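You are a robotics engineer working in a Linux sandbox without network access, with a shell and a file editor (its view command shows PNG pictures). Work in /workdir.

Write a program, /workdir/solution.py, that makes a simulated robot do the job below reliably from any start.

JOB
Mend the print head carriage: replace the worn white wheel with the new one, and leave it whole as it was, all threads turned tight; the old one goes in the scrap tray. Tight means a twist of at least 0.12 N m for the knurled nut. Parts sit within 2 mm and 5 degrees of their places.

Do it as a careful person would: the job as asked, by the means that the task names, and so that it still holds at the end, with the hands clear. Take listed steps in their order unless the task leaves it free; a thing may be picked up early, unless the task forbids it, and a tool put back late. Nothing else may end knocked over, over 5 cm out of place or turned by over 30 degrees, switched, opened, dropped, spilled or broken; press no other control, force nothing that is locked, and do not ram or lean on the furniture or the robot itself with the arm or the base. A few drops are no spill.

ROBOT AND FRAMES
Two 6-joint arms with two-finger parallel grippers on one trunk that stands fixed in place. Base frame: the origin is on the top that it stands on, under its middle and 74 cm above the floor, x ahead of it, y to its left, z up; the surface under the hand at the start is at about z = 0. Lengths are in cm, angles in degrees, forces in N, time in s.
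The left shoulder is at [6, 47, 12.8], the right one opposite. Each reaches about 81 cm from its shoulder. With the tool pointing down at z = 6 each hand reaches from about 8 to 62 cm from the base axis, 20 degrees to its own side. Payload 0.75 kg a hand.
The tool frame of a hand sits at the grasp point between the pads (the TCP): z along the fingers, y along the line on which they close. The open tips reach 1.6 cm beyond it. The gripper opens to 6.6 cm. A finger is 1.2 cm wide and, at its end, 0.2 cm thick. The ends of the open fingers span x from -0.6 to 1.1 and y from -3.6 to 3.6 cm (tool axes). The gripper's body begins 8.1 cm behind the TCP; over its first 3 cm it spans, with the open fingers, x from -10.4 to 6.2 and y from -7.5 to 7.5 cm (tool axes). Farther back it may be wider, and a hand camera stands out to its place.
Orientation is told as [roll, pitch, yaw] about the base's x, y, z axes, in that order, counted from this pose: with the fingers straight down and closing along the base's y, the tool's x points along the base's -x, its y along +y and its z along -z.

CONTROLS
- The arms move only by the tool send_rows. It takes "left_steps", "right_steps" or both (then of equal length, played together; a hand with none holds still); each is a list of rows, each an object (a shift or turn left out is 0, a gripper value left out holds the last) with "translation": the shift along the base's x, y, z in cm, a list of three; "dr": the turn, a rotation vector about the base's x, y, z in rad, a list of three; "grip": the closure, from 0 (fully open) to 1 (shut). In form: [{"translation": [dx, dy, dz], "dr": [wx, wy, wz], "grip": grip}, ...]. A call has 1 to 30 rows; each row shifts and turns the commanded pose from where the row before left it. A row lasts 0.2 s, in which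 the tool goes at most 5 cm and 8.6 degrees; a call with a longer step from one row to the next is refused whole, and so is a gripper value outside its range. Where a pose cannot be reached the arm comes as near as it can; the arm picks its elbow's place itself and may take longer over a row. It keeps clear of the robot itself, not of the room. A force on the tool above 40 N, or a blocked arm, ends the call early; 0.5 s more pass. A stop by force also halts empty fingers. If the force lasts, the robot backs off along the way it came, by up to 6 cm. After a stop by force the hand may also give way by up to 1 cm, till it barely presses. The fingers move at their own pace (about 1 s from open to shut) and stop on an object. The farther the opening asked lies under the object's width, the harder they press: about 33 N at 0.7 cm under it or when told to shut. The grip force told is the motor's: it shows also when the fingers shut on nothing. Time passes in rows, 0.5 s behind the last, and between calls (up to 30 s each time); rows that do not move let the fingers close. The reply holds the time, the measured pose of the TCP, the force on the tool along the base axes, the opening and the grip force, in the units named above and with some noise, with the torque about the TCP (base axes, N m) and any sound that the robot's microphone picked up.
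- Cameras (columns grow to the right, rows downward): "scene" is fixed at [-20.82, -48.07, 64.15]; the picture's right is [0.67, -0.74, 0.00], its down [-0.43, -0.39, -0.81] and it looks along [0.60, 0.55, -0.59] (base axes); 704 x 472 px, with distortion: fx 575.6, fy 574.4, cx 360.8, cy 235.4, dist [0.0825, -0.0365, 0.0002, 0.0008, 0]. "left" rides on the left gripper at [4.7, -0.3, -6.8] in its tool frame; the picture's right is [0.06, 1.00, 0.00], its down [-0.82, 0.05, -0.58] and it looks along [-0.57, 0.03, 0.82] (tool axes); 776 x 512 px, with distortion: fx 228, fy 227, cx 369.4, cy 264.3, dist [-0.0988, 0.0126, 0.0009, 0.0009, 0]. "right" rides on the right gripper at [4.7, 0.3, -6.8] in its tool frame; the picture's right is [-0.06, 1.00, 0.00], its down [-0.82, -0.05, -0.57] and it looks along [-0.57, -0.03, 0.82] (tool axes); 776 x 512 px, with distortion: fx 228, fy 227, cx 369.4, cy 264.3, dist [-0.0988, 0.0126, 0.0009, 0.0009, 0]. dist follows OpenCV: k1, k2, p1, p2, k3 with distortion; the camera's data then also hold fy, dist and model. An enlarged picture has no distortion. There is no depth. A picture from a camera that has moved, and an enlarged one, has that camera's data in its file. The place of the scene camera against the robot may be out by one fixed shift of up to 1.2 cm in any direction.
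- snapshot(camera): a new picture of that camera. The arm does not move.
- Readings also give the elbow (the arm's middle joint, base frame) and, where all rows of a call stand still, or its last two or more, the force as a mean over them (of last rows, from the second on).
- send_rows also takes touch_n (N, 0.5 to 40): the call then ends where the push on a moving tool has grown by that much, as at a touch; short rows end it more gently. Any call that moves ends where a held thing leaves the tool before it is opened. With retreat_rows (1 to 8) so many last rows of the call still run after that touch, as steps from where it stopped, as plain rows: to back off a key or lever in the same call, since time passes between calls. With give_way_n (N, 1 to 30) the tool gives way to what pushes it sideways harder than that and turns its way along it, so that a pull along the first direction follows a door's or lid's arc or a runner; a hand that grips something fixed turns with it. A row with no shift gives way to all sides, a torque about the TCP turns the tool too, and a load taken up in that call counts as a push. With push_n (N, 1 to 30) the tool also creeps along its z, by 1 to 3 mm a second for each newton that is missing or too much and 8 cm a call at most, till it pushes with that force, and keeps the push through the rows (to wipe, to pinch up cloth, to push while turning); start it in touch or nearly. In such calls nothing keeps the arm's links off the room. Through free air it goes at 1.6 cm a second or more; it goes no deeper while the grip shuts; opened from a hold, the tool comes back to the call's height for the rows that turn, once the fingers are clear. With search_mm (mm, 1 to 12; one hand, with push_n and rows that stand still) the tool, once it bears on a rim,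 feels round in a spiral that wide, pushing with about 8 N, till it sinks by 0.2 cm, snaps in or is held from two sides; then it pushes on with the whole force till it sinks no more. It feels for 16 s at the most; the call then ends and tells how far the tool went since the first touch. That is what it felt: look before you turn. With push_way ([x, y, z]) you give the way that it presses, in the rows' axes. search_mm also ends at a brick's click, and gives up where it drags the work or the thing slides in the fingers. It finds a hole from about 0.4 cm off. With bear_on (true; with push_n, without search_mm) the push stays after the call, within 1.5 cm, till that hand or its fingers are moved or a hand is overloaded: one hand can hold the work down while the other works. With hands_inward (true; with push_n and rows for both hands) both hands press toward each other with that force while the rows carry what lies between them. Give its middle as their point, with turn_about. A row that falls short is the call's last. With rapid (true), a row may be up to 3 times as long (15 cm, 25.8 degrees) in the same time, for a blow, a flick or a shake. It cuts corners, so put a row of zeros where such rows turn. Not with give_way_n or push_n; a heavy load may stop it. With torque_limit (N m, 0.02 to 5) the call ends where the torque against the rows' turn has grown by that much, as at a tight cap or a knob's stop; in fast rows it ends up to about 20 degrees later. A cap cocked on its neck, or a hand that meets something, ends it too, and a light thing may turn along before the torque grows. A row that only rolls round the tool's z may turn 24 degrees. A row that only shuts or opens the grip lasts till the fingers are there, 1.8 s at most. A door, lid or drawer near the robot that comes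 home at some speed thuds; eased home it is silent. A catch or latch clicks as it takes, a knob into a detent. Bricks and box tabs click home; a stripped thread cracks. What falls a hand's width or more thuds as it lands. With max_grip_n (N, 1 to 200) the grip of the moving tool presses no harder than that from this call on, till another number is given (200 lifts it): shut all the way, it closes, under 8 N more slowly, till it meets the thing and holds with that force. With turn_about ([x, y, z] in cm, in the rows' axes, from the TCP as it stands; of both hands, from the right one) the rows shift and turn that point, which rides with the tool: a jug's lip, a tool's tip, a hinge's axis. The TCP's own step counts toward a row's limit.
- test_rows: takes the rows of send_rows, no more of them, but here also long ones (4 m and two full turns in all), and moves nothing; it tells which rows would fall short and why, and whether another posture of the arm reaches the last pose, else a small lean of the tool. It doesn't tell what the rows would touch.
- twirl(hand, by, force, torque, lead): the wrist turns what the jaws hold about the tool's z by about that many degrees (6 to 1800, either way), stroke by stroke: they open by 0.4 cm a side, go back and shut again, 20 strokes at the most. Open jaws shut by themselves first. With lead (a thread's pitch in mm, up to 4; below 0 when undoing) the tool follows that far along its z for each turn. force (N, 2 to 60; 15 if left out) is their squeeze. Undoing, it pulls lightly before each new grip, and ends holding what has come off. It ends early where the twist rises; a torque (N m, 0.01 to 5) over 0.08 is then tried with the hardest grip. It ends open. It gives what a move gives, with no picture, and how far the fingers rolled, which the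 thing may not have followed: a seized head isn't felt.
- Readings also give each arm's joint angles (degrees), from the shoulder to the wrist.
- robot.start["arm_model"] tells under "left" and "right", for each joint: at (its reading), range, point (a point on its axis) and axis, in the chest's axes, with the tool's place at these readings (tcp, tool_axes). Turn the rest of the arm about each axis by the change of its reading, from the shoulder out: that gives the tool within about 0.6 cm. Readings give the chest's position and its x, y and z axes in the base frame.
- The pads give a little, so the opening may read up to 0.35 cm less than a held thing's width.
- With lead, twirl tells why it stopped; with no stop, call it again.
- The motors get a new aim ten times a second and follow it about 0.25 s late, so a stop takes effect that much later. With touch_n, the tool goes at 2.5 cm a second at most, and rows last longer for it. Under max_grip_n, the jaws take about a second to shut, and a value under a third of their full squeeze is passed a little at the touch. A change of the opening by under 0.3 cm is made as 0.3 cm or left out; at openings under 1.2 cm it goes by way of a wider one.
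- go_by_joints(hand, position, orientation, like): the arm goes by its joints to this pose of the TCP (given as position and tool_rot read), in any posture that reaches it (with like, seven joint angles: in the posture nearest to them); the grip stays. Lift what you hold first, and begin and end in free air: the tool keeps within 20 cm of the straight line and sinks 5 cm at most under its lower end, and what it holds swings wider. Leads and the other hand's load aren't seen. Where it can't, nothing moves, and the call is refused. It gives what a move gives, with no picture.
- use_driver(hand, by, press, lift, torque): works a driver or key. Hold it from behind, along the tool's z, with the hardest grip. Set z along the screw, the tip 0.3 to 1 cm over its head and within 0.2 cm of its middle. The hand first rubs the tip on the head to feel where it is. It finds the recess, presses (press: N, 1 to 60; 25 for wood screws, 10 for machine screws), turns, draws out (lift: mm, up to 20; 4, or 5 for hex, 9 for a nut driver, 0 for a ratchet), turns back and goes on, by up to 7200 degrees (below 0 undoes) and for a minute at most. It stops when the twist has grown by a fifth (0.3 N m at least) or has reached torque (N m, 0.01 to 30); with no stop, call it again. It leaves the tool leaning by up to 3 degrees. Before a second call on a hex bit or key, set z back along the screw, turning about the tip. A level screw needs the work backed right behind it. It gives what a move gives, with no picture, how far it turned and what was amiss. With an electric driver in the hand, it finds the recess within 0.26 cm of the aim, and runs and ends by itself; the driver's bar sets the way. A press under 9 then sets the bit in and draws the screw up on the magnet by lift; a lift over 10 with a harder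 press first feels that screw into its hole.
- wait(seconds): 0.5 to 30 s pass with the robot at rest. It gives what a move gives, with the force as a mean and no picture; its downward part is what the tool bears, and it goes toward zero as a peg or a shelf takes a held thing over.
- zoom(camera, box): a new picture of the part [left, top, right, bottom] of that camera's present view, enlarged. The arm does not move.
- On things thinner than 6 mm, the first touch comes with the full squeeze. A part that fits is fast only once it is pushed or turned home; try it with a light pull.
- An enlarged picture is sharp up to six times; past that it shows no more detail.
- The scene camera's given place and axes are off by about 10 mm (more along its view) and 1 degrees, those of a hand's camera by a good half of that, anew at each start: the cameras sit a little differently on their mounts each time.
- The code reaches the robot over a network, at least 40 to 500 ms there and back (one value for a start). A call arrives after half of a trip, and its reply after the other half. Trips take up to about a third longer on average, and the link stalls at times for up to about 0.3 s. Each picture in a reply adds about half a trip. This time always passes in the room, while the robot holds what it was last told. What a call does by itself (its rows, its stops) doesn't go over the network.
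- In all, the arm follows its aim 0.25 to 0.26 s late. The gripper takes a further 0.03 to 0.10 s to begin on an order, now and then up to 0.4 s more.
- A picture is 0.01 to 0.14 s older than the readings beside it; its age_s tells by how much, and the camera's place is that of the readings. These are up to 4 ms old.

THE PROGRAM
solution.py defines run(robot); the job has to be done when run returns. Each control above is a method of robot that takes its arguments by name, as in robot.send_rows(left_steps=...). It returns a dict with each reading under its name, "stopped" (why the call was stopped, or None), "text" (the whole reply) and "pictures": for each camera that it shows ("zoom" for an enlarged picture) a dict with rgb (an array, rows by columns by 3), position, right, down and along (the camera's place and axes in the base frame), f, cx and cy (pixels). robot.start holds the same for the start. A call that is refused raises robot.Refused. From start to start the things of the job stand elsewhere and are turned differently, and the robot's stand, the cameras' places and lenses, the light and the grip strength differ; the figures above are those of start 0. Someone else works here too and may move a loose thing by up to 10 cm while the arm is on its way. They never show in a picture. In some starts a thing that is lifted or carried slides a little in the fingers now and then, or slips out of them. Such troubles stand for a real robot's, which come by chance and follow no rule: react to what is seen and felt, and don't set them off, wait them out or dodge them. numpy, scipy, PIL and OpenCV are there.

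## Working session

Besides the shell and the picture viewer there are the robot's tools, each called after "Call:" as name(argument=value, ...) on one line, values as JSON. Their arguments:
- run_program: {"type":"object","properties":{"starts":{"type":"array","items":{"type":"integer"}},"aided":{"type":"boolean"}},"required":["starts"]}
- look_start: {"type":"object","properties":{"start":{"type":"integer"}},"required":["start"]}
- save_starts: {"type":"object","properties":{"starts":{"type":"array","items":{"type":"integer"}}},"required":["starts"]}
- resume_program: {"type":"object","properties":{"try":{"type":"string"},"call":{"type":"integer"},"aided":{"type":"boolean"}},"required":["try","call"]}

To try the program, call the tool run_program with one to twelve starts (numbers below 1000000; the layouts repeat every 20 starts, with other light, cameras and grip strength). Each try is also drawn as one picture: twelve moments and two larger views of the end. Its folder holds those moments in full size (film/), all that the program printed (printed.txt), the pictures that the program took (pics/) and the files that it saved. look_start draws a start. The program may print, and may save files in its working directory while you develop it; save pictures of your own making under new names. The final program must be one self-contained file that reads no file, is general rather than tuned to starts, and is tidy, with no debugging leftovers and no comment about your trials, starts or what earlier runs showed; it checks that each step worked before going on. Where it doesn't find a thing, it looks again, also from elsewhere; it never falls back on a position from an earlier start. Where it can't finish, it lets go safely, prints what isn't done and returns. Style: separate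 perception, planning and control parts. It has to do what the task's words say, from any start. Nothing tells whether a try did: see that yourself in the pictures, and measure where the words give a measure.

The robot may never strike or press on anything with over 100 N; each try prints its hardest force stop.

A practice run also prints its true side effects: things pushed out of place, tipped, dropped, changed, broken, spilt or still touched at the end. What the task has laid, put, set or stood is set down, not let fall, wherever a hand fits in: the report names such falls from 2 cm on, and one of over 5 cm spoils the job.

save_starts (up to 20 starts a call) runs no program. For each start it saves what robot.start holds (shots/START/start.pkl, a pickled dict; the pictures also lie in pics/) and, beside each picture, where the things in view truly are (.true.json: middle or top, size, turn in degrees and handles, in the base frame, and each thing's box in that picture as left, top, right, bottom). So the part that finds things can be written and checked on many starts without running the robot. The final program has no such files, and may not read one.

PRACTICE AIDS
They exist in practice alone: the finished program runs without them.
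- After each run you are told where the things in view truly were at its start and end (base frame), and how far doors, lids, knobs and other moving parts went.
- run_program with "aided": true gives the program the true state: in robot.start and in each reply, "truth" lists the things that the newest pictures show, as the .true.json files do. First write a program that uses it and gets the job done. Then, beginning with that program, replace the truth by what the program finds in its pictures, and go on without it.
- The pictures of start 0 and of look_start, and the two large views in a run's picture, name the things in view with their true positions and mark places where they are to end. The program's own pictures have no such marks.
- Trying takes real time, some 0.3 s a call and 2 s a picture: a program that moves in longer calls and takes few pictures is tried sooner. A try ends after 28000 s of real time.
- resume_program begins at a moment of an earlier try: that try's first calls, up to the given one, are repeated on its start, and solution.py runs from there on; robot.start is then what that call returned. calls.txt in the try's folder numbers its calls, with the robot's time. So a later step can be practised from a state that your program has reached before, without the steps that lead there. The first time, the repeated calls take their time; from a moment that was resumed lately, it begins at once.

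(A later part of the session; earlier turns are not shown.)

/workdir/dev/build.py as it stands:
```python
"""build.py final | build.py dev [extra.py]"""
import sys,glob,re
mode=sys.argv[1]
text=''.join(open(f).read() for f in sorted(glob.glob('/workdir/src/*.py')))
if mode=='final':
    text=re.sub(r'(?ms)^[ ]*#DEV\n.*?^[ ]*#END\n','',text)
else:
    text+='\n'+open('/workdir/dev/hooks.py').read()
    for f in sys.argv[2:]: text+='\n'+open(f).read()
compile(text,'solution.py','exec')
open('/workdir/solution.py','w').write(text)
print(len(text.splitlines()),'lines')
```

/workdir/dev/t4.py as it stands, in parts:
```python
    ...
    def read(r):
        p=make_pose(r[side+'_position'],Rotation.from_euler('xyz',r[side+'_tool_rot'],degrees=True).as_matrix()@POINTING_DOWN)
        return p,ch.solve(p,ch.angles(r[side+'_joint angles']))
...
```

View /workdir/view/b.png

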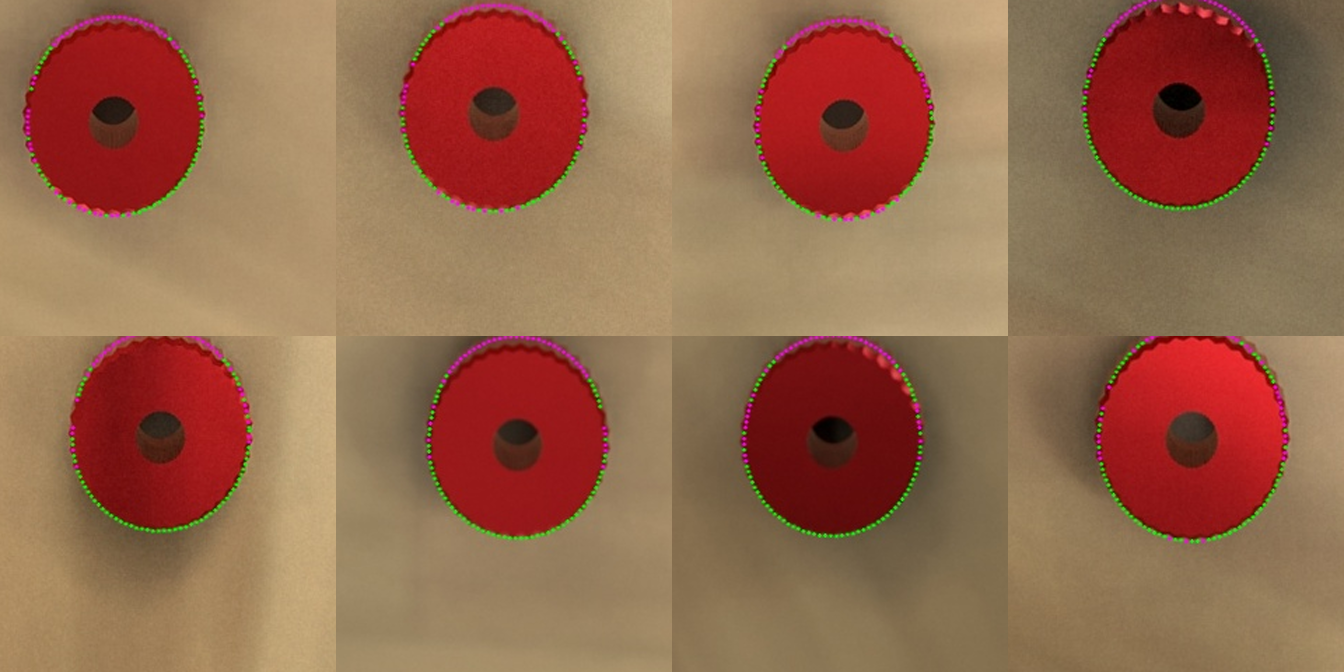

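Call:
run_program(starts=[310741,482902,157363,903184,268045,741526,559287,831968,120449,677210,395831,914672])

```text
start 310741: the program ran to its end; ended at 1280 s after 853 calls; force stops 0; side effects: none; picture: runs/038_start310741/film.png
truly, at the start (base frame, cm): wheel middle [12.6, -15.8, 0.5], turned 82.0 degrees; wheel middle [27.0, 2.6, 6.0], turned -90.0 degrees; wheel middle [27.0, -2.6, 6.0], turned -90.0 degrees; wheel brace middle [24.0, 0.0, 7.4], turned -90.0 degrees; knurled nut middle [21.0, 0.0, 9.1], turned -90.0 degrees; knurled nut middle [27.0, 2.6, 9.1], turned -90.0 degrees; knurled nut middle [27.0, -2.6, 9.1], turned -90.0 degrees; worn white wheel middle [21.0, 0.0, 6.0], turned -90.0 degrees; scrap top [31.0, 11.8, 0.4], turned 10.0 degrees; scrap tray middle [31.0, 11.8, 1.1], turned 10.0 degrees; carriage leaflet middle [53.0, -9.3, 13.3], turned -89.0 degrees; spare print head middle [24.0, 0.0, 5.3], turned -90.0 degrees; motor pinion middle [29.0, -37.0, 0.7], turned -90.0 degrees; belt pulley middle [36.5, -37.5, 0.7], turned -90.0 degrees; double gear middle [21.0, -36.0, 1.2], turned -90.0 degrees; output gear middle [30.0, -45.0, 2.0], turned -90.0 degrees
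truly, at the end (base frame, cm): wheel middle [21.0, 0.0, 6.0], turned 49.0 degrees; wheel middle [27.0, 2.6, 6.0], turned -90.0 degrees; wheel middle [26.9, -2.6, 6.0], turned -92.0 degrees; wheel brace middle [24.0, 0.0, 7.4], turned -91.0 degrees; knurled nut middle [21.0, 0.0, 9.1], turned -91.0 degrees; knurled nut middle [27.0, 2.6, 9.1], turned 113.0 degrees; knurled nut middle [27.0, -2.6, 9.1], turned 71.0 degrees; worn white wheel middle [31.1, 11.4, 0.9], turned -20.0 degrees; scrap top [31.0, 11.8, 0.4], turned 10.0 degrees; double gear middle [21.0, -36.0, 1.2], turned -90.0 degrees; double gear middle [21.0, -45.0, 1.2], turned -90.0 degrees; motor pinion middle [29.0, -37.0, 0.7], turned -90.0 degrees; motor shaft middle [22.5, -56.4, 6.9], turned to -0.0 degrees (shut 0.0, open 360.0); output gear middle [30.0, -45.0, 2.0], turned -90.0 degrees; belt pulley middle [36.5, -37.5, 0.7], turned -90.0 degrees; ball bearing middle [38.0, -45.5, 0.5], turned -90.0 degrees
truly, parts that move: motor shaft turns from 0 (shut) to 360 (open) degrees: -0 at the start, -0 to -0 on the way, -0 at the end
The wheel is replaced and the nuts are tight.

start 482902: the program ran to its end; ended at 1059 s after 802 calls; force stops 0; side effects: none; picture: runs/038_start482902/film.png
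truly, at the start (base frame, cm): wheel middle [14.8, -10.3, 0.5], turned 76.0 degrees; wheel middle [32.0, -2.4, 6.0], turned -90.0 degrees; wheel middle [32.0, -7.6, 6.0], turned -90.0 degrees; wheel brace middle [29.0, -5.0, 7.4], turned -90.0 degrees; knurled nut middle [26.0, -5.0, 9.1], turned -90.0 degrees; knurled nut middle [32.0, -2.4, 9.1], turned -90.0 degrees; knurled nut middle [32.0, -7.6, 9.1], turned -90.0 degrees; worn white wheel middle [26.0, -5.0, 6.0], turned -90.0 degrees; scrap top [30.0, 12.0, 0.4], turned -90.0 degrees; scrap tray middle [30.0, 12.0, 1.1], turned -90.0 degrees; spare print head middle [29.0, -5.0, 5.3], turned -90.0 degrees; carriage leaflet middle [55.2, -11.6, 13.3], turned -106.0 degrees; double gear middle [26.0, -41.0, 1.2], turned -90.0 degrees; motor pinion middle [34.0, -42.0, 0.7], turned -90.0 degrees; belt pulley middle [41.5, -42.5, 0.7], turned -90.0 degrees; output gear middle [35.0, -50.0, 2.0], turned -90.0 degrees
truly, at the end (base frame, cm): wheel middle [26.0, -4.9, 6.0], turned -103.0 degrees; wheel middle [32.0, -2.4, 6.0], turned -90.0 degrees; wheel middle [31.9, -7.6, 6.0], turned -90.0 degrees; wheel brace middle [29.0, -5.0, 7.4], turned -91.0 degrees; knurled nut middle [26.0, -5.0, 9.1], turned 74.0 degrees; knurled nut middle [32.0, -2.4, 9.1], turned 76.0 degrees; knurled nut middle [32.0, -7.6, 9.1], turned 105.0 degrees; worn white wheel middle [30.4, 12.6, 0.9], turned 81.0 degrees; scrap top [30.0, 11.6, 0.4], turned -90.0 degrees; double gear middle [26.0, -41.0, 1.2], turned -90.0 degrees; double gear middle [26.0, -50.0, 1.2], turned -90.0 degrees; motor pinion middle [34.0, -42.0, 0.7], turned -90.0 degrees; motor shaft middle [27.5, -61.4, 6.9], turned to -0.0 degrees (shut 0.0,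 open 360.0); output gear middle [35.0, -50.0, 2.0], turned -90.0 degrees; belt pulley middle [41.5, -42.5, 0.7], turned -90.0 degrees; scrap tray middle [30.0, 11.6, 1.1], turned -90.0 degrees
truly, parts that move: motor shaft turns from 0 (shut) to 360 (open) degrees: -0 at the start, -0 to -0 on the way, -0 at the end
The wheel is replaced and the nuts are tight.

start 157363: the program ran to its end; ended at 1199 s after 845 calls; force stops 0; side effects: none; picture: runs/038_start157363/film.png
truly, at the start (base frame, cm): wheel middle [45.9, 5.0, 0.5], turned -32.0 degrees; wheel middle [32.0, 2.6, 6.0], turned -90.0 degrees; wheel middle [32.0, -2.6, 6.0], turned -90.0 degrees; wheel brace middle [29.0, 0.0, 7.4], turned -90.0 degrees; knurled nut middle [26.0, 0.0, 9.1], turned -90.0 degrees; knurled nut middle [32.0, 2.6, 9.1], turned -90.0 degrees; knurled nut middle [32.0, -2.6, 9.1], turned -90.0 degrees; worn white wheel middle [26.0, 0.0, 6.0], turned -90.0 degrees; scrap top [36.7, 11.3, 0.4], turned 177.0 degrees; spare print head middle [29.0, 0.0, 5.3], turned -90.0 degrees; scrap tray middle [36.7, 11.3, 1.1], turned 177.0 degrees; carriage leaflet middle [60.8, -13.3, 13.3], turned -85.0 degrees; motor pinion middle [34.0, -37.0, 0.7], turned -90.0 degrees; double gear middle [26.0, -36.0, 1.2], turned -90.0 degrees; belt pulley middle [41.5, -37.5, 0.7], turned -90.0 degrees; output gear middle [35.0, -45.0, 2.0], turned -90.0 degrees
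truly, at the end (base frame, cm): wheel middle [26.0, 0.0, 6.0], turned 8.0 degrees; wheel middle [32.0, 2.6, 6.0], turned -90.0 degrees; wheel middle [32.0, -2.6, 6.0], turned -90.0 degrees; wheel brace middle [29.0, 0.0, 7.4], turned -91.0 degrees; knurled nut middle [26.0, 0.0, 9.1], turned -8.0 degrees; knurled nut middle [32.0, 2.6, 9.1], turned 97.0 degrees; knurled nut middle [32.0, -2.6, 9.1], turned -110.0 degrees; worn white wheel middle [36.9, 11.3, 0.9], turned -32.0 degrees; scrap top [36.7, 11.3, 0.4], turned 177.0 degrees; double gear middle [26.0, -36.0, 1.2], turned -90.0 degrees; double gear middle [26.0, -45.0, 1.2], turned -90.0 degrees; motor shaft middle [27.5, -56.4, 6.9], turned to -0.0 degrees (shut 0.0, open 360.0); motor pinion middle [34.0, -37.0, 0.7], turned -90.0 degrees; output gear middle [35.0, -45.0, 2.0], turned -90.0 degrees; belt pulley middle [41.5, -37.5, 0.7], turned -90.0 degrees; gearbox frame middle [27.5, -62.0, 6.1], turned -90.0 degrees
truly, parts that move: motor shaft turns from 0 (shut) to 360 (open) degrees: -0 at the start, -0 to -0 on the way, -0 at the end
The wheel is replaced and the nuts are tight.

start 903184: the program ran to its end; ended at 1465 s after 833 calls; force stops 0; side effects: none; picture: runs/038_start903184/film.png
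truly, at the start (base frame, cm): wheel middle [15.4, 23.3, 0.5], turned 14.0 degrees; wheel middle [27.0, 12.6, 6.0], turned -90.0 degrees; wheel middle [27.0, 7.4, 6.0], turned -90.0 degrees; wheel brace middle [24.0, 10.0, 7.4], turned -90.0 degrees; knurled nut middle [21.0, 10.0, 9.1], turned -90.0 degrees; knurled nut middle [27.0, 12.6, 9.1], turned -90.0 degrees; knurled nut middle [27.0, 7.4, 9.1], turned -90.0 degrees; worn white wheel middle [21.0, 10.0, 6.0], turned -90.0 degrees; scrap top [25.0, 27.0, 0.4], turned -90.0 degrees; gearbox bridge middle [36.0, -52.0, 0.5], turned -90.0 degrees; gearbox leaflet middle [56.9, -52.0, 13.3], turned -90.0 degrees; ball bearing middle [38.0, -35.5, 0.5], turned -90.0 degrees; gearbox frame middle [22.5, -52.0, 6.1], turned -90.0 degrees; output gear middle [30.0, -35.0, 2.0], turned -90.0 degrees; belt pulley middle [36.5, -27.5, 0.7], turned -90.0 degrees; motor pinion middle [29.0, -27.0, 0.7], turned -90.0 degrees
truly, at the end (base frame, cm): wheel middle [21.0, 10.0, 6.0], turned 14.0 degrees; wheel middle [27.0, 12.5, 6.0], turned -90.0 degrees; wheel middle [27.0, 7.4, 6.0], turned -91.0 degrees; wheel brace middle [24.0, 10.0, 7.4], turned -90.0 degrees; knurled nut middle [21.0, 10.0, 9.1], turned -91.0 degrees; knurled nut middle [27.0, 12.6, 9.1], turned -152.0 degrees; knurled nut middle [27.0, 7.4, 9.1], turned 152.0 degrees; worn white wheel middle [25.3, 26.7, 0.9], turned -77.0 degrees; scrap top [25.0, 27.0, 0.4], turned -90.0 degrees; motor shaft middle [22.5, -46.4, 6.9], turned to -0.0 degrees (shut 0.0, open 360.0); double gear middle [21.0, -35.0, 1.2], turned -90.0 degrees; double gear middle [21.0, -26.0, 1.2], turned -90.0 degrees; scrap tray middle [25.0, 27.0, 1.1], turned -90.0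 degrees; gearbox frame middle [22.5, -52.0, 6.1], turned -90.0 degrees; output gear middle [30.0, -35.0, 2.0], turned -90.0 degrees; motor pinion middle [29.0, -27.0, 0.7], turned -90.0 degrees
truly, parts that move: motor shaft turns from 0 (shut) to 360 (open) degrees: -0 at the start, -0 to -0 on the way, -0 at the end
Trouble (pick up nut 2): nut 2 is not where it was
The wheel is replaced and the nuts are tight.

start 268045: the program ran to its end; ended at 1230 s after 863 calls; force stops 0; side effects: none; picture: runs/038_start268045/film.png
truly, at the start (base frame, cm): wheel middle [32.5, -9.0, 0.5], turned -155.0 degrees; wheel middle [27.0, 2.6, 6.0], turned -90.0 degrees; wheel middle [27.0, -2.6, 6.0], turned -90.0 degrees; wheel brace middle [24.0, 0.0, 7.4], turned -90.0 degrees; knurled nut middle [21.0, 0.0, 9.1], turned -90.0 degrees; knurled nut middle [27.0, 2.6, 9.1], turned -90.0 degrees; knurled nut middle [27.0, -2.6, 9.1], turned -90.0 degrees; worn white wheel middle [21.0, 0.0, 6.0], turned -90.0 degrees; scrap top [25.4, 12.3, 0.4], turned 172.0 degrees; carriage leaflet middle [52.0, 4.7, 13.3], turned -81.0 degrees; scrap tray middle [25.4, 12.3, 1.1], turned 172.0 degrees; spare print head middle [24.0, 0.0, 5.3], turned -90.0 degrees; motor pinion middle [29.0, -37.0, 0.7], turned -90.0 degrees; belt pulley middle [36.5, -37.5, 0.7], turned -90.0 degrees; double gear middle [21.0, -36.0, 1.2], turned -90.0 degrees; output gear middle [30.0, -45.0, 2.0], turned -90.0 degrees
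truly, at the end (base frame, cm): wheel middle [21.0, 0.1, 6.0], turned 85.0 degrees; wheel middle [27.0, 2.6, 6.0], turned -90.0 degrees; wheel middle [26.9, -2.6, 6.0], turned -90.0 degrees; wheel brace middle [24.0, 0.0, 7.4], turned -91.0 degrees; knurled nut middle [21.0, 0.0, 9.1], turned -92.0 degrees; knurled nut middle [27.0, 2.6, 9.1], turned 86.0 degrees; knurled nut middle [27.0, -2.6, 9.1], turned 30.0 degrees; worn white wheel middle [25.6, 12.2, 0.9], turned -9.0 degrees; scrap top [25.4, 12.3, 0.4], turned 172.0 degrees; double gear middle [21.0, -36.0, 1.2], turned -90.0 degrees; double gear middle [21.0, -45.0, 1.2], turned -90.0 degrees; motor pinion middle [29.0, -37.0, 0.7], turned -90.0 degrees; motor shaft middle [22.5, -56.4, 6.9], turned to -0.0 degrees (shut 0.0, open 360.0); output gear middle [30.0, -45.0, 2.0], turned -90.0 degrees; belt pulley middle [36.5, -37.5, 0.7], turned -90.0 degrees; gearbox frame middle [22.5, -62.0, 6.1], turned -90.0 degrees
truly, parts that move: motor shaft turns from 0 (shut) to 360 (open) degrees: -0 at the start, -0 to -0 on the way, -0 at the end
The wheel is replaced and the nuts are tight.

start 741526: the program ran to its end; ended at 1201 s after 847 calls; force stops 0; side effects: none; picture: runs/038_start741526/film.png
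truly, at the start (base frame, cm): wheel middle [15.2, 14.8, 0.5], turned -152.0 degrees; wheel middle [27.0, 7.6, 6.0], turned -90.0 degrees; wheel middle [27.0, 2.4, 6.0], turned -90.0 degrees; wheel brace middle [24.0, 5.0, 7.4], turned -90.0 degrees; knurled nut middle [21.0, 5.0, 9.1], turned -90.0 degrees; knurled nut middle [27.0, 7.6, 9.1], turned -90.0 degrees; knurled nut middle [27.0, 2.4, 9.1], turned -90.0 degrees; worn white wheel middle [21.0, 5.0, 6.0], turned -90.0 degrees; scrap top [25.0, 22.0, 0.4], turned -90.0 degrees; spare print head middle [24.0, 5.0, 5.3], turned -90.0 degrees; carriage leaflet middle [47.2, 1.1, 13.3], turned -102.0 degrees; scrap tray middle [25.0, 22.0, 1.1], turned -90.0 degrees; motor pinion middle [29.0, -32.0, 0.7], turned -90.0 degrees; double gear middle [21.0, -31.0, 1.2], turned -90.0 degrees; belt pulley middle [36.5, -32.5, 0.7], turned -90.0 degrees; output gear middle [30.0, -40.0, 2.0], turned -90.0 degrees
truly, at the end (base frame, cm): wheel middle [21.0, 5.0, 6.0], turned -121.0 degrees; wheel middle [27.0, 7.6, 6.0], turned -90.0 degrees; wheel middle [27.0, 2.4, 6.0], turned -91.0 degrees; wheel brace middle [24.0, 5.0, 7.4], turned -90.0 degrees; knurled nut middle [21.0, 5.0, 9.1], turned -76.0 degrees; knurled nut middle [27.0, 7.6, 9.1], turned -48.0 degrees; knurled nut middle [27.0, 2.4, 9.1], turned 74.0 degrees; worn white wheel middle [25.1, 21.8, 0.9], turned -75.0 degrees; scrap top [25.0, 22.0, 0.4], turned -90.0 degrees; motor shaft middle [22.5, -51.4, 6.9], turned to -0.0 degrees (shut 0.0, open 360.0); double gear middle [21.0, -31.0, 1.2], turned -90.0 degrees; double gear middle [21.0, -40.0, 1.2], turned -90.0 degrees; motor pinion middle [29.0, -32.0, 0.7], turned -90.0 degrees; output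 gear middle [30.0, -40.0, 2.0], turned -90.0 degrees; scrap tray middle [25.0, 22.0, 1.1], turned -90.0 degrees; gearbox frame middle [22.5, -57.0, 6.1], turned -90.0 degrees
truly, parts that move: motor shaft turns from 0 (shut) to 360 (open) degrees: -0 at the start, -0 to -0 on the way, -0 at the end
The wheel is replaced and the nuts are tight.

start 559287: the program ran to its end; ended at 1365 s after 876 calls; force stops 0; side effects: none; picture: runs/038_start559287/film.png
truly, at the start (base frame, cm): wheel middle [41.2, 7.5, 0.5], turned 79.0 degrees; wheel middle [32.0, 2.6, 6.0], turned -90.0 degrees; wheel middle [32.0, -2.6, 6.0], turned -90.0 degrees; wheel brace middle [29.0, 0.0, 7.4], turned -90.0 degrees; knurled nut middle [26.0, 0.0, 9.1], turned -90.0 degrees; knurled nut middle [32.0, 2.6, 9.1], turned -90.0 degrees; knurled nut middle [32.0, -2.6, 9.1], turned -90.0 degrees; worn white wheel middle [26.0, 0.0, 6.0], turned -90.0 degrees; scrap top [30.0, 17.0, 0.4], turned -90.0 degrees; spare print head middle [29.0, 0.0, 5.3], turned -90.0 degrees; scrap tray middle [30.0, 17.0, 1.1], turned -90.0 degrees; carriage leaflet middle [58.8, 10.6, 13.3], turned -98.0 degrees; double gear middle [26.0, -36.0, 1.2], turned -90.0 degrees; motor pinion middle [34.0, -37.0, 0.7], turned -90.0 degrees; belt pulley middle [41.5, -37.5, 0.7], turned -90.0 degrees; output gear middle [35.0, -45.0, 2.0], turned -90.0 degrees
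truly, at the end (base frame, cm): wheel middle [26.0, 0.0, 6.0], turned 17.0 degrees; wheel middle [32.0, 2.6, 6.0], turned -90.0 degrees; wheel middle [32.0, -2.6, 6.0], turned -91.0 degrees; wheel brace middle [29.0, 0.0, 7.4], turned -90.0 degrees; knurled nut middle [26.0, 0.0, 9.1], turned 4.0 degrees; knurled nut middle [32.0, 2.6, 9.1], turned 43.0 degrees; knurled nut middle [32.0, -2.6, 9.1], turned -47.0 degrees; worn white wheel middle [30.2, 16.9, 0.9], turned -75.0 degrees; scrap top [30.0, 17.0, 0.4], turned -90.0 degrees; double gear middle [26.0, -36.0, 1.2], turned -90.0 degrees; double gear middle [26.0, -45.0, 1.2], turned -90.0 degrees; motor shaft middle [27.5, -56.4, 6.9], turned to -0.0 degrees (shut 0.0, open 360.0); motor pinion middle [34.0, -37.0, 0.7], turned -90.0 degrees; output gear middle [35.0, -45.0, 2.0], turned -90.0 degrees; scrap tray middle [30.0, 17.0, 1.1], turned -90.0 degrees; belt pulley middle [41.5, -37.5, 0.7], turned -90.0 degrees
truly, parts that move: motor shaft turns from 0 (shut) to 360 (open) degrees: -0 at the start, -0 to -0 on the way, -0 at the end
Trouble (pick up nut 1): nut 1 is not where it was
The wheel is replaced and the nuts are tight.

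start 831968: the program ran to its end; ended at 1115 s after 833 calls; force stops 0; side effects: none; picture: runs/038_start831968/film.png
truly, at the start (base frame, cm): wheel middle [38.2, 8.5, 0.5], turned 159.0 degrees; wheel middle [27.0, 2.6, 6.0], turned -90.0 degrees; wheel middle [27.0, -2.6, 6.0], turned -90.0 degrees; wheel brace middle [24.0, 0.0, 7.4], turned -90.0 degrees; knurled nut middle [21.0, 0.0, 9.1], turned -90.0 degrees; knurled nut middle [27.0, 2.6, 9.1], turned -90.0 degrees; knurled nut middle [27.0, -2.6, 9.1], turned -90.0 degrees; worn white wheel middle [21.0, 0.0, 6.0], turned -90.0 degrees; scrap top [25.0, 17.0, 0.4], turned -90.0 degrees; scrap tray middle [25.0, 17.0, 1.1], turned -90.0 degrees; carriage leaflet middle [51.4, -6.1, 13.3], turned -90.0 degrees; spare print head middle [24.0, 0.0, 5.3], turned -90.0 degrees; motor pinion middle [29.0, -37.0, 0.7], turned -90.0 degrees; belt pulley middle [36.5, -37.5, 0.7], turned -90.0 degrees; double gear middle [21.0, -36.0, 1.2], turned -90.0 degrees; output gear middle [30.0, -45.0, 2.0], turned -90.0 degrees
truly, at the end (base frame, cm): wheel middle [21.0, 0.0, 6.0], turned -169.0 degrees; wheel middle [27.0, 2.6, 6.0], turned -91.0 degrees; wheel middle [27.0, -2.6, 6.0], turned -91.0 degrees; wheel brace middle [24.0, 0.0, 7.4], turned -90.0 degrees; knurled nut middle [21.0, 0.0, 9.1], turned -43.0 degrees; knurled nut middle [27.0, 2.6, 9.1], turned 61.0 degrees; knurled nut middle [27.0, -2.6, 9.1], turned -91.0 degrees; worn white wheel middle [25.0, 17.1, 0.9], turned -73.0 degrees; scrap top [25.0, 17.0, 0.4], turned -90.0 degrees; double gear middle [21.0, -36.0, 1.2], turned -90.0 degrees; double gear middle [21.0, -45.0, 1.2], turned -90.0 degrees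; motor shaft middle [22.5, -56.4, 6.9], turned to -0.0 degrees (shut 0.0, open 360.0); motor pinion middle [29.0, -37.0, 0.7], turned -90.0 degrees; output gear middle [30.0, -45.0, 2.0], turned -90.0 degrees; scrap tray middle [25.0, 17.0, 1.1], turned -90.0 degrees; belt pulley middle [36.5, -37.5, 0.7], turned -90.0 degrees
truly, parts that move: motor shaft turns from 0 (shut) to 360 (open) degrees: -0 at the start, -0 to -0 on the way, -0 at the end
The wheel is replaced and the nuts are tight.

start 120449: the program ran to its end; ended at 1174 s after 833 calls; force stops 0; side effects: none; picture: runs/038_start120449/film.png
truly, at the start (base frame, cm): wheel middle [21.3, -15.1, 0.5], turned 164.0 degrees; wheel middle [27.0, 2.6, 6.0], turned -90.0 degrees; wheel middle [27.0, -2.6, 6.0], turned -90.0 degrees; wheel brace middle [24.0, 0.0, 7.4], turned -90.0 degrees; knurled nut middle [21.0, 0.0, 9.1], turned -90.0 degrees; knurled nut middle [27.0, 2.6, 9.1], turned -90.0 degrees; knurled nut middle [27.0, -2.6, 9.1], turned -90.0 degrees; worn white wheel middle [21.0, 0.0, 6.0], turned -90.0 degrees; scrap top [26.4, 12.4, 0.4], turned 173.0 degrees; scrap tray middle [26.4, 12.4, 1.1], turned 173.0 degrees; spare print head middle [24.0, 0.0, 5.3], turned -90.0 degrees; carriage leaflet middle [52.8, -0.9, 13.3], turned -93.0 degrees; motor pinion middle [29.0, -37.0, 0.7], turned -90.0 degrees; belt pulley middle [36.5, -37.5, 0.7], turned -90.0 degrees; double gear middle [21.0, -36.0, 1.2], turned -90.0 degrees; output gear middle [30.0, -45.0, 2.0], turned -90.0 degrees
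truly, at the end (base frame, cm): wheel middle [21.0, 0.0, 6.0], turned 146.0 degrees; wheel middle [27.0, 2.5, 6.0], turned -90.0 degrees; wheel middle [27.0, -2.6, 6.0], turned -91.0 degrees; wheel brace middle [24.0, 0.0, 7.4], turned -91.0 degrees; knurled nut middle [21.0, 0.0, 9.1], turned -109.0 degrees; knurled nut middle [27.0, 2.6, 9.1], turned 103.0 degrees; knurled nut middle [27.0, -2.6, 9.1], turned 73.0 degrees; worn white wheel middle [26.5, 12.3, 0.9], turned -6.0 degrees; scrap top [26.4, 12.4, 0.4], turned 173.0 degrees; double gear middle [21.0, -36.0, 1.2], turned -90.0 degrees; double gear middle [21.0, -45.0, 1.2], turned -90.0 degrees; motor pinion middle [29.0, -37.0, 0.7], turned -90.0 degrees; motor shaft middle [22.5, -56.4, 6.9], turned to -0.0 degrees (shut 0.0, open 360.0); output gear middle [30.0, -45.0, 2.0], turned -90.0 degrees; belt pulley middle [36.5, -37.5, 0.7], turned -90.0 degrees; gearbox frame middle [22.5, -62.0, 6.1], turned -90.0 degrees
truly, parts that move: motor shaft turns from 0 (shut) to 360 (open) degrees: -0 at the start, -0 to -0 on the way, -0 at the end
The wheel is replaced and the nuts are tight.

start 677210: the program ran to its end; ended at 1045 s after 793 calls; force stops 0; side effects: none; picture: runs/038_start677210/film.png
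truly, at the start (base frame, cm): wheel middle [31.0, -21.4, 0.5], turned -74.0 degrees; wheel middle [32.0, -2.4, 6.0], turned -90.0 degrees; wheel middle [32.0, -7.6, 6.0], turned -90.0 degrees; wheel brace middle [29.0, -5.0, 7.4], turned -90.0 degrees; knurled nut middle [26.0, -5.0, 9.1], turned -90.0 degrees; knurled nut middle [32.0, -2.4, 9.1], turned -90.0 degrees; knurled nut middle [32.0, -7.6, 9.1], turned -90.0 degrees; worn white wheel middle [26.0, -5.0, 6.0], turned -90.0 degrees; scrap top [30.0, 12.0, 0.4], turned -90.0 degrees; scrap tray middle [30.0, 12.0, 1.1], turned -90.0 degrees; belt pulley middle [41.5, -42.5, 0.7], turned -90.0 degrees; spare print head middle [29.0, -5.0, 5.3], turned -90.0 degrees; motor pinion middle [34.0, -42.0, 0.7], turned -90.0 degrees; double gear middle [26.0, -41.0, 1.2], turned -90.0 degrees; carriage leaflet middle [54.0, -7.5, 13.3], turned -109.0 degrees; output gear middle [35.0, -50.0, 2.0], turned -90.0 degrees
truly, at the end (base frame, cm): wheel middle [26.0, -4.9, 6.0], turned -15.0 degrees; wheel middle [32.0, -2.4, 6.0], turned -90.0 degrees; wheel middle [31.9, -7.6, 6.0], turned -90.0 degrees; wheel brace middle [29.0, -5.0, 7.4], turned -91.0 degrees; knurled nut middle [26.0, -5.0, 9.1], turned 73.0 degrees; knurled nut middle [32.0, -2.4, 9.1], turned 74.0 degrees; knurled nut middle [32.0, -7.6, 9.1], turned 73.0 degrees; worn white wheel middle [30.3, 12.4, 0.9], turned -50.0 degrees; scrap top [30.2, 11.6, 0.4], turned -90.0 degrees; double gear middle [26.0, -41.0, 1.2], turned -90.0 degrees; double gear middle [26.0, -50.0, 1.2], turned -90.0 degrees; motor pinion middle [34.0, -42.0, 0.7], turned -90.0 degrees; motor shaft middle [27.5, -61.4, 6.9], turned to -0.0 degrees (shut 0.0, open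 360.0); output gear middle [35.0, -50.0, 2.0], turned -90.0 degrees; belt pulley middle [41.5, -42.5, 0.7], turned -90.0 degrees; scrap tray middle [30.2, 11.6, 1.1], turned -90.0 degrees
truly, parts that move: motor shaft turns from 0 (shut) to 360 (open) degrees: -0 at the start, -0 to -0 on the way, -0 at the end
The wheel is replaced and the nuts are tight.

start 395831: the program ran to its end; ended at 1293 s after 836 calls; force stops 0; side effects: none; picture: runs/038_start395831/film.png
truly, at the start (base frame, cm): wheel middle [24.2, -19.0, 0.5], turned -90.0 degrees; wheel middle [32.0, 2.6, 6.0], turned -90.0 degrees; wheel middle [32.0, -2.6, 6.0], turned -90.0 degrees; wheel brace middle [29.0, 0.0, 7.4], turned -90.0 degrees; knurled nut middle [26.0, 0.0, 9.1], turned -90.0 degrees; knurled nut middle [32.0, 2.6, 9.1], turned -90.0 degrees; knurled nut middle [32.0, -2.6, 9.1], turned -90.0 degrees; worn white wheel middle [26.0, 0.0, 6.0], turned -90.0 degrees; scrap top [40.4, 2.4, 0.4], turned -75.0 degrees; spare print head middle [29.0, 0.0, 5.3], turned -90.0 degrees; scrap tray middle [40.4, 2.4, 1.1], turned -75.0 degrees; carriage leaflet middle [60.6, 10.5, 13.3], turned -89.0 degrees; double gear middle [26.0, -36.0, 1.2], turned -90.0 degrees; motor pinion middle [34.0, -37.0, 0.7], turned -90.0 degrees; belt pulley middle [41.5, -37.5, 0.7], turned -90.0 degrees; output gear middle [35.0, -45.0, 2.0], turned -90.0 degrees
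truly, at the end (base frame, cm): wheel middle [26.0, 0.0, 6.0], turned -93.0 degrees; wheel middle [32.0, 2.6, 6.0], turned -90.0 degrees; wheel middle [31.9, -2.6, 6.0], turned -91.0 degrees; wheel brace middle [29.0, 0.0, 7.4], turned -91.0 degrees; knurled nut middle [26.0, 0.0, 9.1], turned 27.0 degrees; knurled nut middle [32.0, 2.6, 9.1], turned 165.0 degrees; knurled nut middle [32.0, -2.6, 9.1], turned -115.0 degrees; worn white wheel middle [40.4, 2.2, 0.9], turned 120.0 degrees; scrap top [40.4, 2.4, 0.4], turned -75.0 degrees; double gear middle [26.0, -36.0, 1.2], turned -90.0 degrees; double gear middle [26.0, -45.0, 1.2], turned -90.0 degrees; motor shaft middle [27.5, -56.4, 6.9], turned to -0.0 degrees (shut 0.0, open 360.0); motor pinion middle [34.0, -37.0, 0.7], turned -90.0 degrees; output gear middle [35.0, -45.0, 2.0], turned -90.0 degrees; belt pulley middle [41.5, -37.5, 0.7], turned -90.0 degrees; gearbox frame middle [27.5, -62.0, 6.1], turned -90.0 degrees
truly, parts that move: motor shaft turns from 0 (shut) to 360 (open) degrees: -0 at the start, -0 to -0 on the way, -0 at the end
Trouble (pick up the brace): the brace is not where it was
The wheel is replaced and the nuts are tight.

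start 914672: the program ran to its end; ended at 1255 s after 889 calls; force stops 0; side effects: none; picture: runs/038_start914672/film.png
truly, at the start (base frame, cm): wheel middle [16.0, -13.7, 0.5], turned 18.0 degrees; wheel middle [27.0, 2.6, 6.0], turned -90.0 degrees; wheel middle [27.0, -2.6, 6.0], turned -90.0 degrees; wheel brace middle [24.0, 0.0, 7.4], turned -90.0 degrees; knurled nut middle [21.0, 0.0, 9.1], turned -90.0 degrees; knurled nut middle [27.0, 2.6, 9.1], turned -90.0 degrees; knurled nut middle [27.0, -2.6, 9.1], turned -90.0 degrees; worn white wheel middle [21.0, 0.0, 6.0], turned -90.0 degrees; scrap top [25.0, 17.0, 0.4], turned -90.0 degrees; spare print head middle [24.0, 0.0, 5.3], turned -90.0 degrees; scrap tray middle [25.0, 17.0, 1.1], turned -90.0 degrees; carriage leaflet middle [46.4, -5.2, 13.3], turned -79.0 degrees; motor pinion middle [29.0, -37.0, 0.7], turned -90.0 degrees; belt pulley middle [36.5, -37.5, 0.7], turned -90.0 degrees; double gear middle [21.0, -36.0, 1.2], turned -90.0 degrees; output gear middle [30.0, -45.0, 2.0], turned -90.0 degrees
truly, at the end (base frame, cm): wheel middle [21.0, 0.0, 6.0], turned 47.0 degrees; wheel middle [27.0, 2.6, 6.0], turned -90.0 degrees; wheel middle [27.0, -2.6, 6.0], turned -92.0 degrees; wheel brace middle [24.0, 0.0, 7.4], turned -91.0 degrees; knurled nut middle [21.0, 0.0, 9.1], turned -74.0 degrees; knurled nut middle [27.0, 2.6, 9.1], turned 44.0 degrees; knurled nut middle [27.0, -2.6, 9.1], turned 118.0 degrees; worn white wheel middle [25.1, 17.0, 0.9], turned -75.0 degrees; scrap top [25.0, 17.0, 0.4], turned -90.0 degrees; double gear middle [21.0, -36.0, 1.2], turned -90.0 degrees; double gear middle [21.0, -45.0, 1.2], turned -90.0 degrees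; motor shaft middle [22.5, -56.4, 6.9], turned to -0.0 degrees (shut 0.0, open 360.0); motor pinion middle [29.0, -37.0, 0.7], turned -90.0 degrees; output gear middle [30.0, -45.0, 2.0], turned -90.0 degrees; scrap tray middle [25.0, 17.0, 1.1], turned -90.0 degrees; belt pulley middle [36.5, -37.5, 0.7], turned -90.0 degrees
truly, parts that move: motor shaft turns from 0 (shut) to 360 (open) degrees: -0 at the start, -0 to -0 on the way, -0 at the end
The wheel is replaced and the nuts are tight.
```

```bash
cd /workdir && python3 - <<'EOF'
import glob,re,numpy as np
T={}
for d in sorted(glob.glob('/workdir/runs/038_start*')):
    L=open(d+'/notes.txt').read().splitlines(); step=''; overs={}
    for i,l in enumerate(L):
        if '===' in l: step=l.split('===')[1].strip()
        if ' over ' in l: overs[step]=overs.get(step,0)+1
        m=re.search(r'tips (\w+) (\S+) (\S+)',l)
        if m:
            h=re.search(r'held (.*?) (\d\.\d\d) (\d+) \[(.*?)\]',L[i-1])
            T.setdefault(step[7:10] if 'nut' in step else step[7:],[]).append((m[1]=='True',float(m[2]),float(m[3]),float(h[2]),*np.abs(np.array(h[4].split(),float))[[0,2,4]]))
            if m[1]!='True' or float(m[2])>-0.27 or float(m[3])>4.5: print(d[-6:],L[i-1],'|',l)
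    print(d[-6:],list(overs.values()),end='; ')
print()
np.set_printoptions(precision=2,suppress=True,linewidth=200)
for k,v in T.items(): print(k,len(v)); print(np.percentile(np.array(v,float),[0,50,100],axis=0))
EOF
sed -n 1,30p dev/tight.py; python3 dev/tight.py 'runs/038*' 2>&1 | tail -15
```

```text
120449 [1, 1, 1, 4, 1]; 157363 [1, 2, 1, 1, 1]; 268045 [2, 3, 1, 2, 2]; 310741 [1, 1, 3, 1, 1]; 395831 [1, 1, 1, 1, 1]; 482902 [1, 1, 1, 1, 2]; 559287 [2, 2, 1, 1, 1]; 677210 [1, 1, 1, 1, 1]; 741526 [1, 1, 1, 1, 2]; 831968 [1, 1, 1, 1, 2]; 903184 [1, 2, 1, 2, 1]; 914672 [1, 3, 2, 1, 2]; 
the new wheel 12
[[ 1.   -0.98  0.44  0.82  0.    0.    0.  ]
 [ 1.   -0.51  0.77  0.9   0.    0.1   0.1 ]
 [ 1.   -0.4   1.72  0.94  0.2   0.2   0.4 ]]
the brace 12
[[ 1.   -0.87  0.58  0.75  0.    0.    0.  ]
 [ 1.   -0.65  0.95  0.8   0.    0.    0.  ]
 [ 1.   -0.41  2.06  0.85  0.1   0.    0.3 ]]
nut 36
[[ 1.   -0.67  0.17  0.76  0.    0.    0.  ]
 [ 1.   -0.54  0.91  0.87  0.15  0.1   0.85]
 [ 1.   -0.36  1.36  0.92  0.5   0.3   2.2 ]]
import sys,re
for d in sys.argv[1:]:
    cur=None; out=[]
    for l in open(d+'/notes.txt'):
        if '===' in l:
            if cur: 
                T=[x for x in cur if x[0]>30]; S=[x for x in cur if x[0]<=30]
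                print(d[5:],name,'big',' '.join('%.2f'%x[1] for x in T),'| n',len(S),' '.join('%d:%.2f(x%.2f y%s t%s)'%x for x in S[-5:]),'z',z)
            cur=[] if 'tighten' in l else None; name=l.split('===')[1].strip()[-1]
        m=re.search(r' turn (-?\d+) twist (\S+) .*\) \[ ?(\S+) .*?(y(\S+) t(\d+)>)? *$',l)
        if m and cur is not None: cur.append((int(m[1]),float(m[2]),float(m[3]),m[5] and m[5][:-2],m[6]))
        m=re.search(r'seated nut.*\s(\S+) ?\] \S+$',l)
        if m: z=m[1]
Traceback (most recent call last):
  File "/workdir/dev/tight.py", line 4, in <module>
    for l in open(d+'/notes.txt'):
             ~~~~^^^^^^^^^^^^^^^^
FileNotFoundError: [Errno 2] No such file or directory: 'runs/038*/notes.txt'
```

```bash
cd /workdir && python3 - <<'EOF'
import glob,re,numpy as np
rows=[]
for d in sorted(glob.glob('/workdir/runs/038_start*')):
    cur=None
    for l in open(d+'/notes.txt'):
        if '===' in l:
            if cur:
                big=[t for a,t in cur if a>30]; small=[t for a,t in cur if a<=30]
                rows.append((np.median(big),np.mean(small[-6:]),max(small[-6:]),len(small),z))
            cur=[] if 'tighten' in l else None
        m=re.search(r' turn (-?\d+) twist (\S+)',l)
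        if m and cur is not None: cur.append((int(m[1]),float(m[2])))
        m=re.search(r'seated nut.*\[.*?(\S+) ?\] \S+$',l)
        if m: z=float(m[1])
R=np.array(rows); np.set_printoptions(precision=3,suppress=True)
print(len(R),'free, last six, peak, steps, height'); print(np.percentile(R,[0,10,50,90,100],axis=0)); print('rise',np.percentile(R[:,1]-R[:,0],[0,10,50,100]),'peak rise',np.percentile(R[:,2]-R[:,0],[0,10,50,100]))
EOF
grep -B3 -A12 "put on nut 2" runs/038_start120449/notes.txt | cut -c1-170 | tail -14; sed -n '/put on nut 2/,/tighten nut 2/p' runs/038_start120449/notes.txt | grep "over\|  in\|tips" | cut -c1-150
```

```text
36 free, last six, peak, steps, height
[[ 0.085  0.205  0.31  23.    -0.05 ]
 [ 0.1    0.225  0.33  24.    -0.03 ]
 [ 0.12   0.257  0.4   25.    -0.01 ]
 [ 0.145  0.277  0.465 26.     0.   ]
 [ 0.16   0.298  0.48  26.     0.02 ]]
rise [0.088 0.112 0.128 0.158] peak rise [0.185 0.21  0.26  0.37 ]
576 806s last look [ 0.01  0.03 -0.05]
580 812s === put on nut 2
583 816s inspect 0.99 0.80 inn [ 0.7  0.4 -0.5 -0.1  0.4  0. ] car [ 0.1  0.   0.1 -0.1 -0.  -0.4] up 0.05
584 816s held nut 2 0.85 355 [-0.4  0.   0.3  0.4  1.2 -0. ] [0.23 0.   2.05] 1.17
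587 820s over 0.03 [-0.3  0.1 -1.  -0.3 -0.1  0.2] 
588 821s   in [ 0.4  0.3 -1.3 -0.5 -0.  -0.2] 
589 823s   in [ 0.5  0.4 -1.4 -0.5 -0.   0.2] 
590 824s   in [ 0.5  0.5 -1.4 -0.5 -0.  -0. ] 
592 825s inspect 1.00 0.84 inn [ 1.2  0.2  0.1 -0.2  0.4  0.1] car [ 0.3  0.3  0.  -0.1  0.  -0.1] up 0.03
593 825s held nut 2 0.83 354 [ 0.  -0.1  0.1  0.2  0.1 -0. ] [ 0.23 -0.    2.06] 1.36
597 830s over 0.04 [ 0.3 -0.4  0.4  0.2 -0.   0.1] 
598 831s   in [ 0.3  0.6 -1.   0.1  0.2 -0.2] 
599 832s   in [ 0.5  0.6 -1.2  0.1  0.2  0.3] 
600 834s   in [ 0.3  0.3 -2.7 -0.1  0.5  0.2] 
587 820s over 0.03 [-0.3  0.1 -1.  -0.3 -0.1  0.2] 
588 821s   in [ 0.4  0.3 -1.3 -0.5 -0.  -0.2] 
589 823s   in [ 0.5  0.4 -1.4 -0.5 -0.   0.2] 
590 824s   in [ 0.5  0.5 -1.4 -0.5 -0.  -0. ] 
597 830s over 0.04 [ 0.3 -0.4  0.4  0.2 -0.   0.1] 
598 831s   in [ 0.3  0.6 -1.   0.1  0.2 -0.2] 
599 832s   in [ 0.5  0.6 -1.2  0.1  0.2  0.3] 
600 834s   in [ 0.3  0.3 -2.7 -0.1  0.5  0.2] 
609 841s over 0.03 [0.  0.1 0.3 0.4 0.2 0.1] 
610 843s   in [ 1.  -0.3 -1.1 -0.1  0.1 -0.5] 
618 849s over 0.04 [-0.  -0.4 -0.8  0.2  0.1 -0.2] 
619 850s   in [-0.3 -0.9 -5.8 -0.5  0.5  0.1] 
620 850s   tips True -0.60 0.92 
```

```bash
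cd /workdir && python3 dev/build.py final && cp solution.py final_039.py && awk 'length>120{print FILENAME": "FNR}' solution.py; grep -n "DEV\|note(\|truth\|open(\|pickle\|TODO" solution.py | grep -v "self.note(\|def note" ; python3 - <<'EOF'
import ast,re,collections
src=open('/workdir/solution.py').read(); t=ast.parse(src)
names=set()
for n in ast.walk(t):
    if isinstance(n,(ast.FunctionDef,ast.ClassDef)): names.add(n.name)
    if isinstance(n,ast.Name) and isinstance(n.ctx,ast.Store): names.add(n.id)
words=collections.Counter(re.findall(r'\w+',src))
print('used once:',[n for n in names if words[n]<2])
EOF
diff final_034.py final_039.py
```

```text
1907 lines
used once: []
87c87,88
< TABLE, ORANGE, TEAL, RED, METAL, BLACK, UNKNOWN = range(7)
---
> # SHINY mirrors what is round it, and so may show any colour.
> TABLE, ORANGE, TEAL, RED, METAL, BLACK, SHINY, UNKNOWN = range(8)
89c90
<                  METAL: (140, 143, 148), BLACK: (30, 30, 32), UNKNOWN: (100, 100, 100)}
---
>                  METAL: (140, 143, 148), BLACK: (30, 30, 32), SHINY: (120, 70, 60), UNKNOWN: (100, 100, 100)}
155a157,160
> # From close by, a nut also shows its chamfer, its face and its bore.
> NEAR_NUT = [drum(profile, paint) for profile, paint in (
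>     ([(0.56, 0.04), (0.56, NUT_HEAD)], SHINY), ([(1.03, NUT_HEAD), (1.03, 1.34)], SHINY),
>     ([(1.03, 1.34), (0.99, 1.42)], RED), ([(0.99, 1.42), (0.99, 1.422)], SHINY), ([(0.29, 1.422), (0.29, 1.424)], RED))]
247a253
> CLEAR_JUMP = np.array([0.15, 0.15, 0.05])
316,318c322,325
<     level = np.einsum("nlc,nc->nl", tint(rgb), wanted / contrast[:, None] ** 2)
<     spots = np.arange(width + 1, len(along) - width - 1)
<     step = sum(level[:, spots - k] - level[:, spots + k] for k in range(1, width + 1)) / width
---
>     tints, spots = tint(rgb), np.arange(width + 1, len(along) - width - 1)
>     jumps = sum(tints[:, spots - k] - tints[:, spots + k] for k in range(1, width + 1)) / width
>     step = np.where(((inner == SHINY) | (outer == SHINY))[:, None], np.linalg.norm(jumps / CLEAR_JUMP, axis=-1),
>                     np.einsum("nlc,nc->nl", jumps, wanted / contrast[:, None] ** 2))
1252c1259
<         kind = part.kind
---
>         kind = NUTS._replace(solids=NEAR_NUT) if part.kind is NUTS else part.kind
1263c1270
<         if fit.share < 0.6:
---
>         if fit.share < 0.8:
1265,1266c1272,1273
<             best = max(fits, key=lambda fit: fit.share * (fit.count >= 30))
<             fit = best if best.share > fit.share + 0.08 else fit
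---
>             best = max(fits, key=lambda fit: fit.count)
>             fit = best if best.count > 1.1 * fit.count else fit
1811a1819,1823
>     def is_seen_on_tips(self, part):
>         """Whether the held part is upright and down over the studs' tips, rather than pushed back into the fingers."""
>         seen = self.check_held(part)
>         return seen and self.held_height(part) < STUD_TOP - 0.25 and lean(self.arm.pose @ part.local) < 7
> 
1835c1847
<                 if self.held_height(part) < STUD_TOP - 0.36:
---
>                 if self.held_height(part) < STUD_TOP - 0.36 and self.is_seen_on_tips(part):
```

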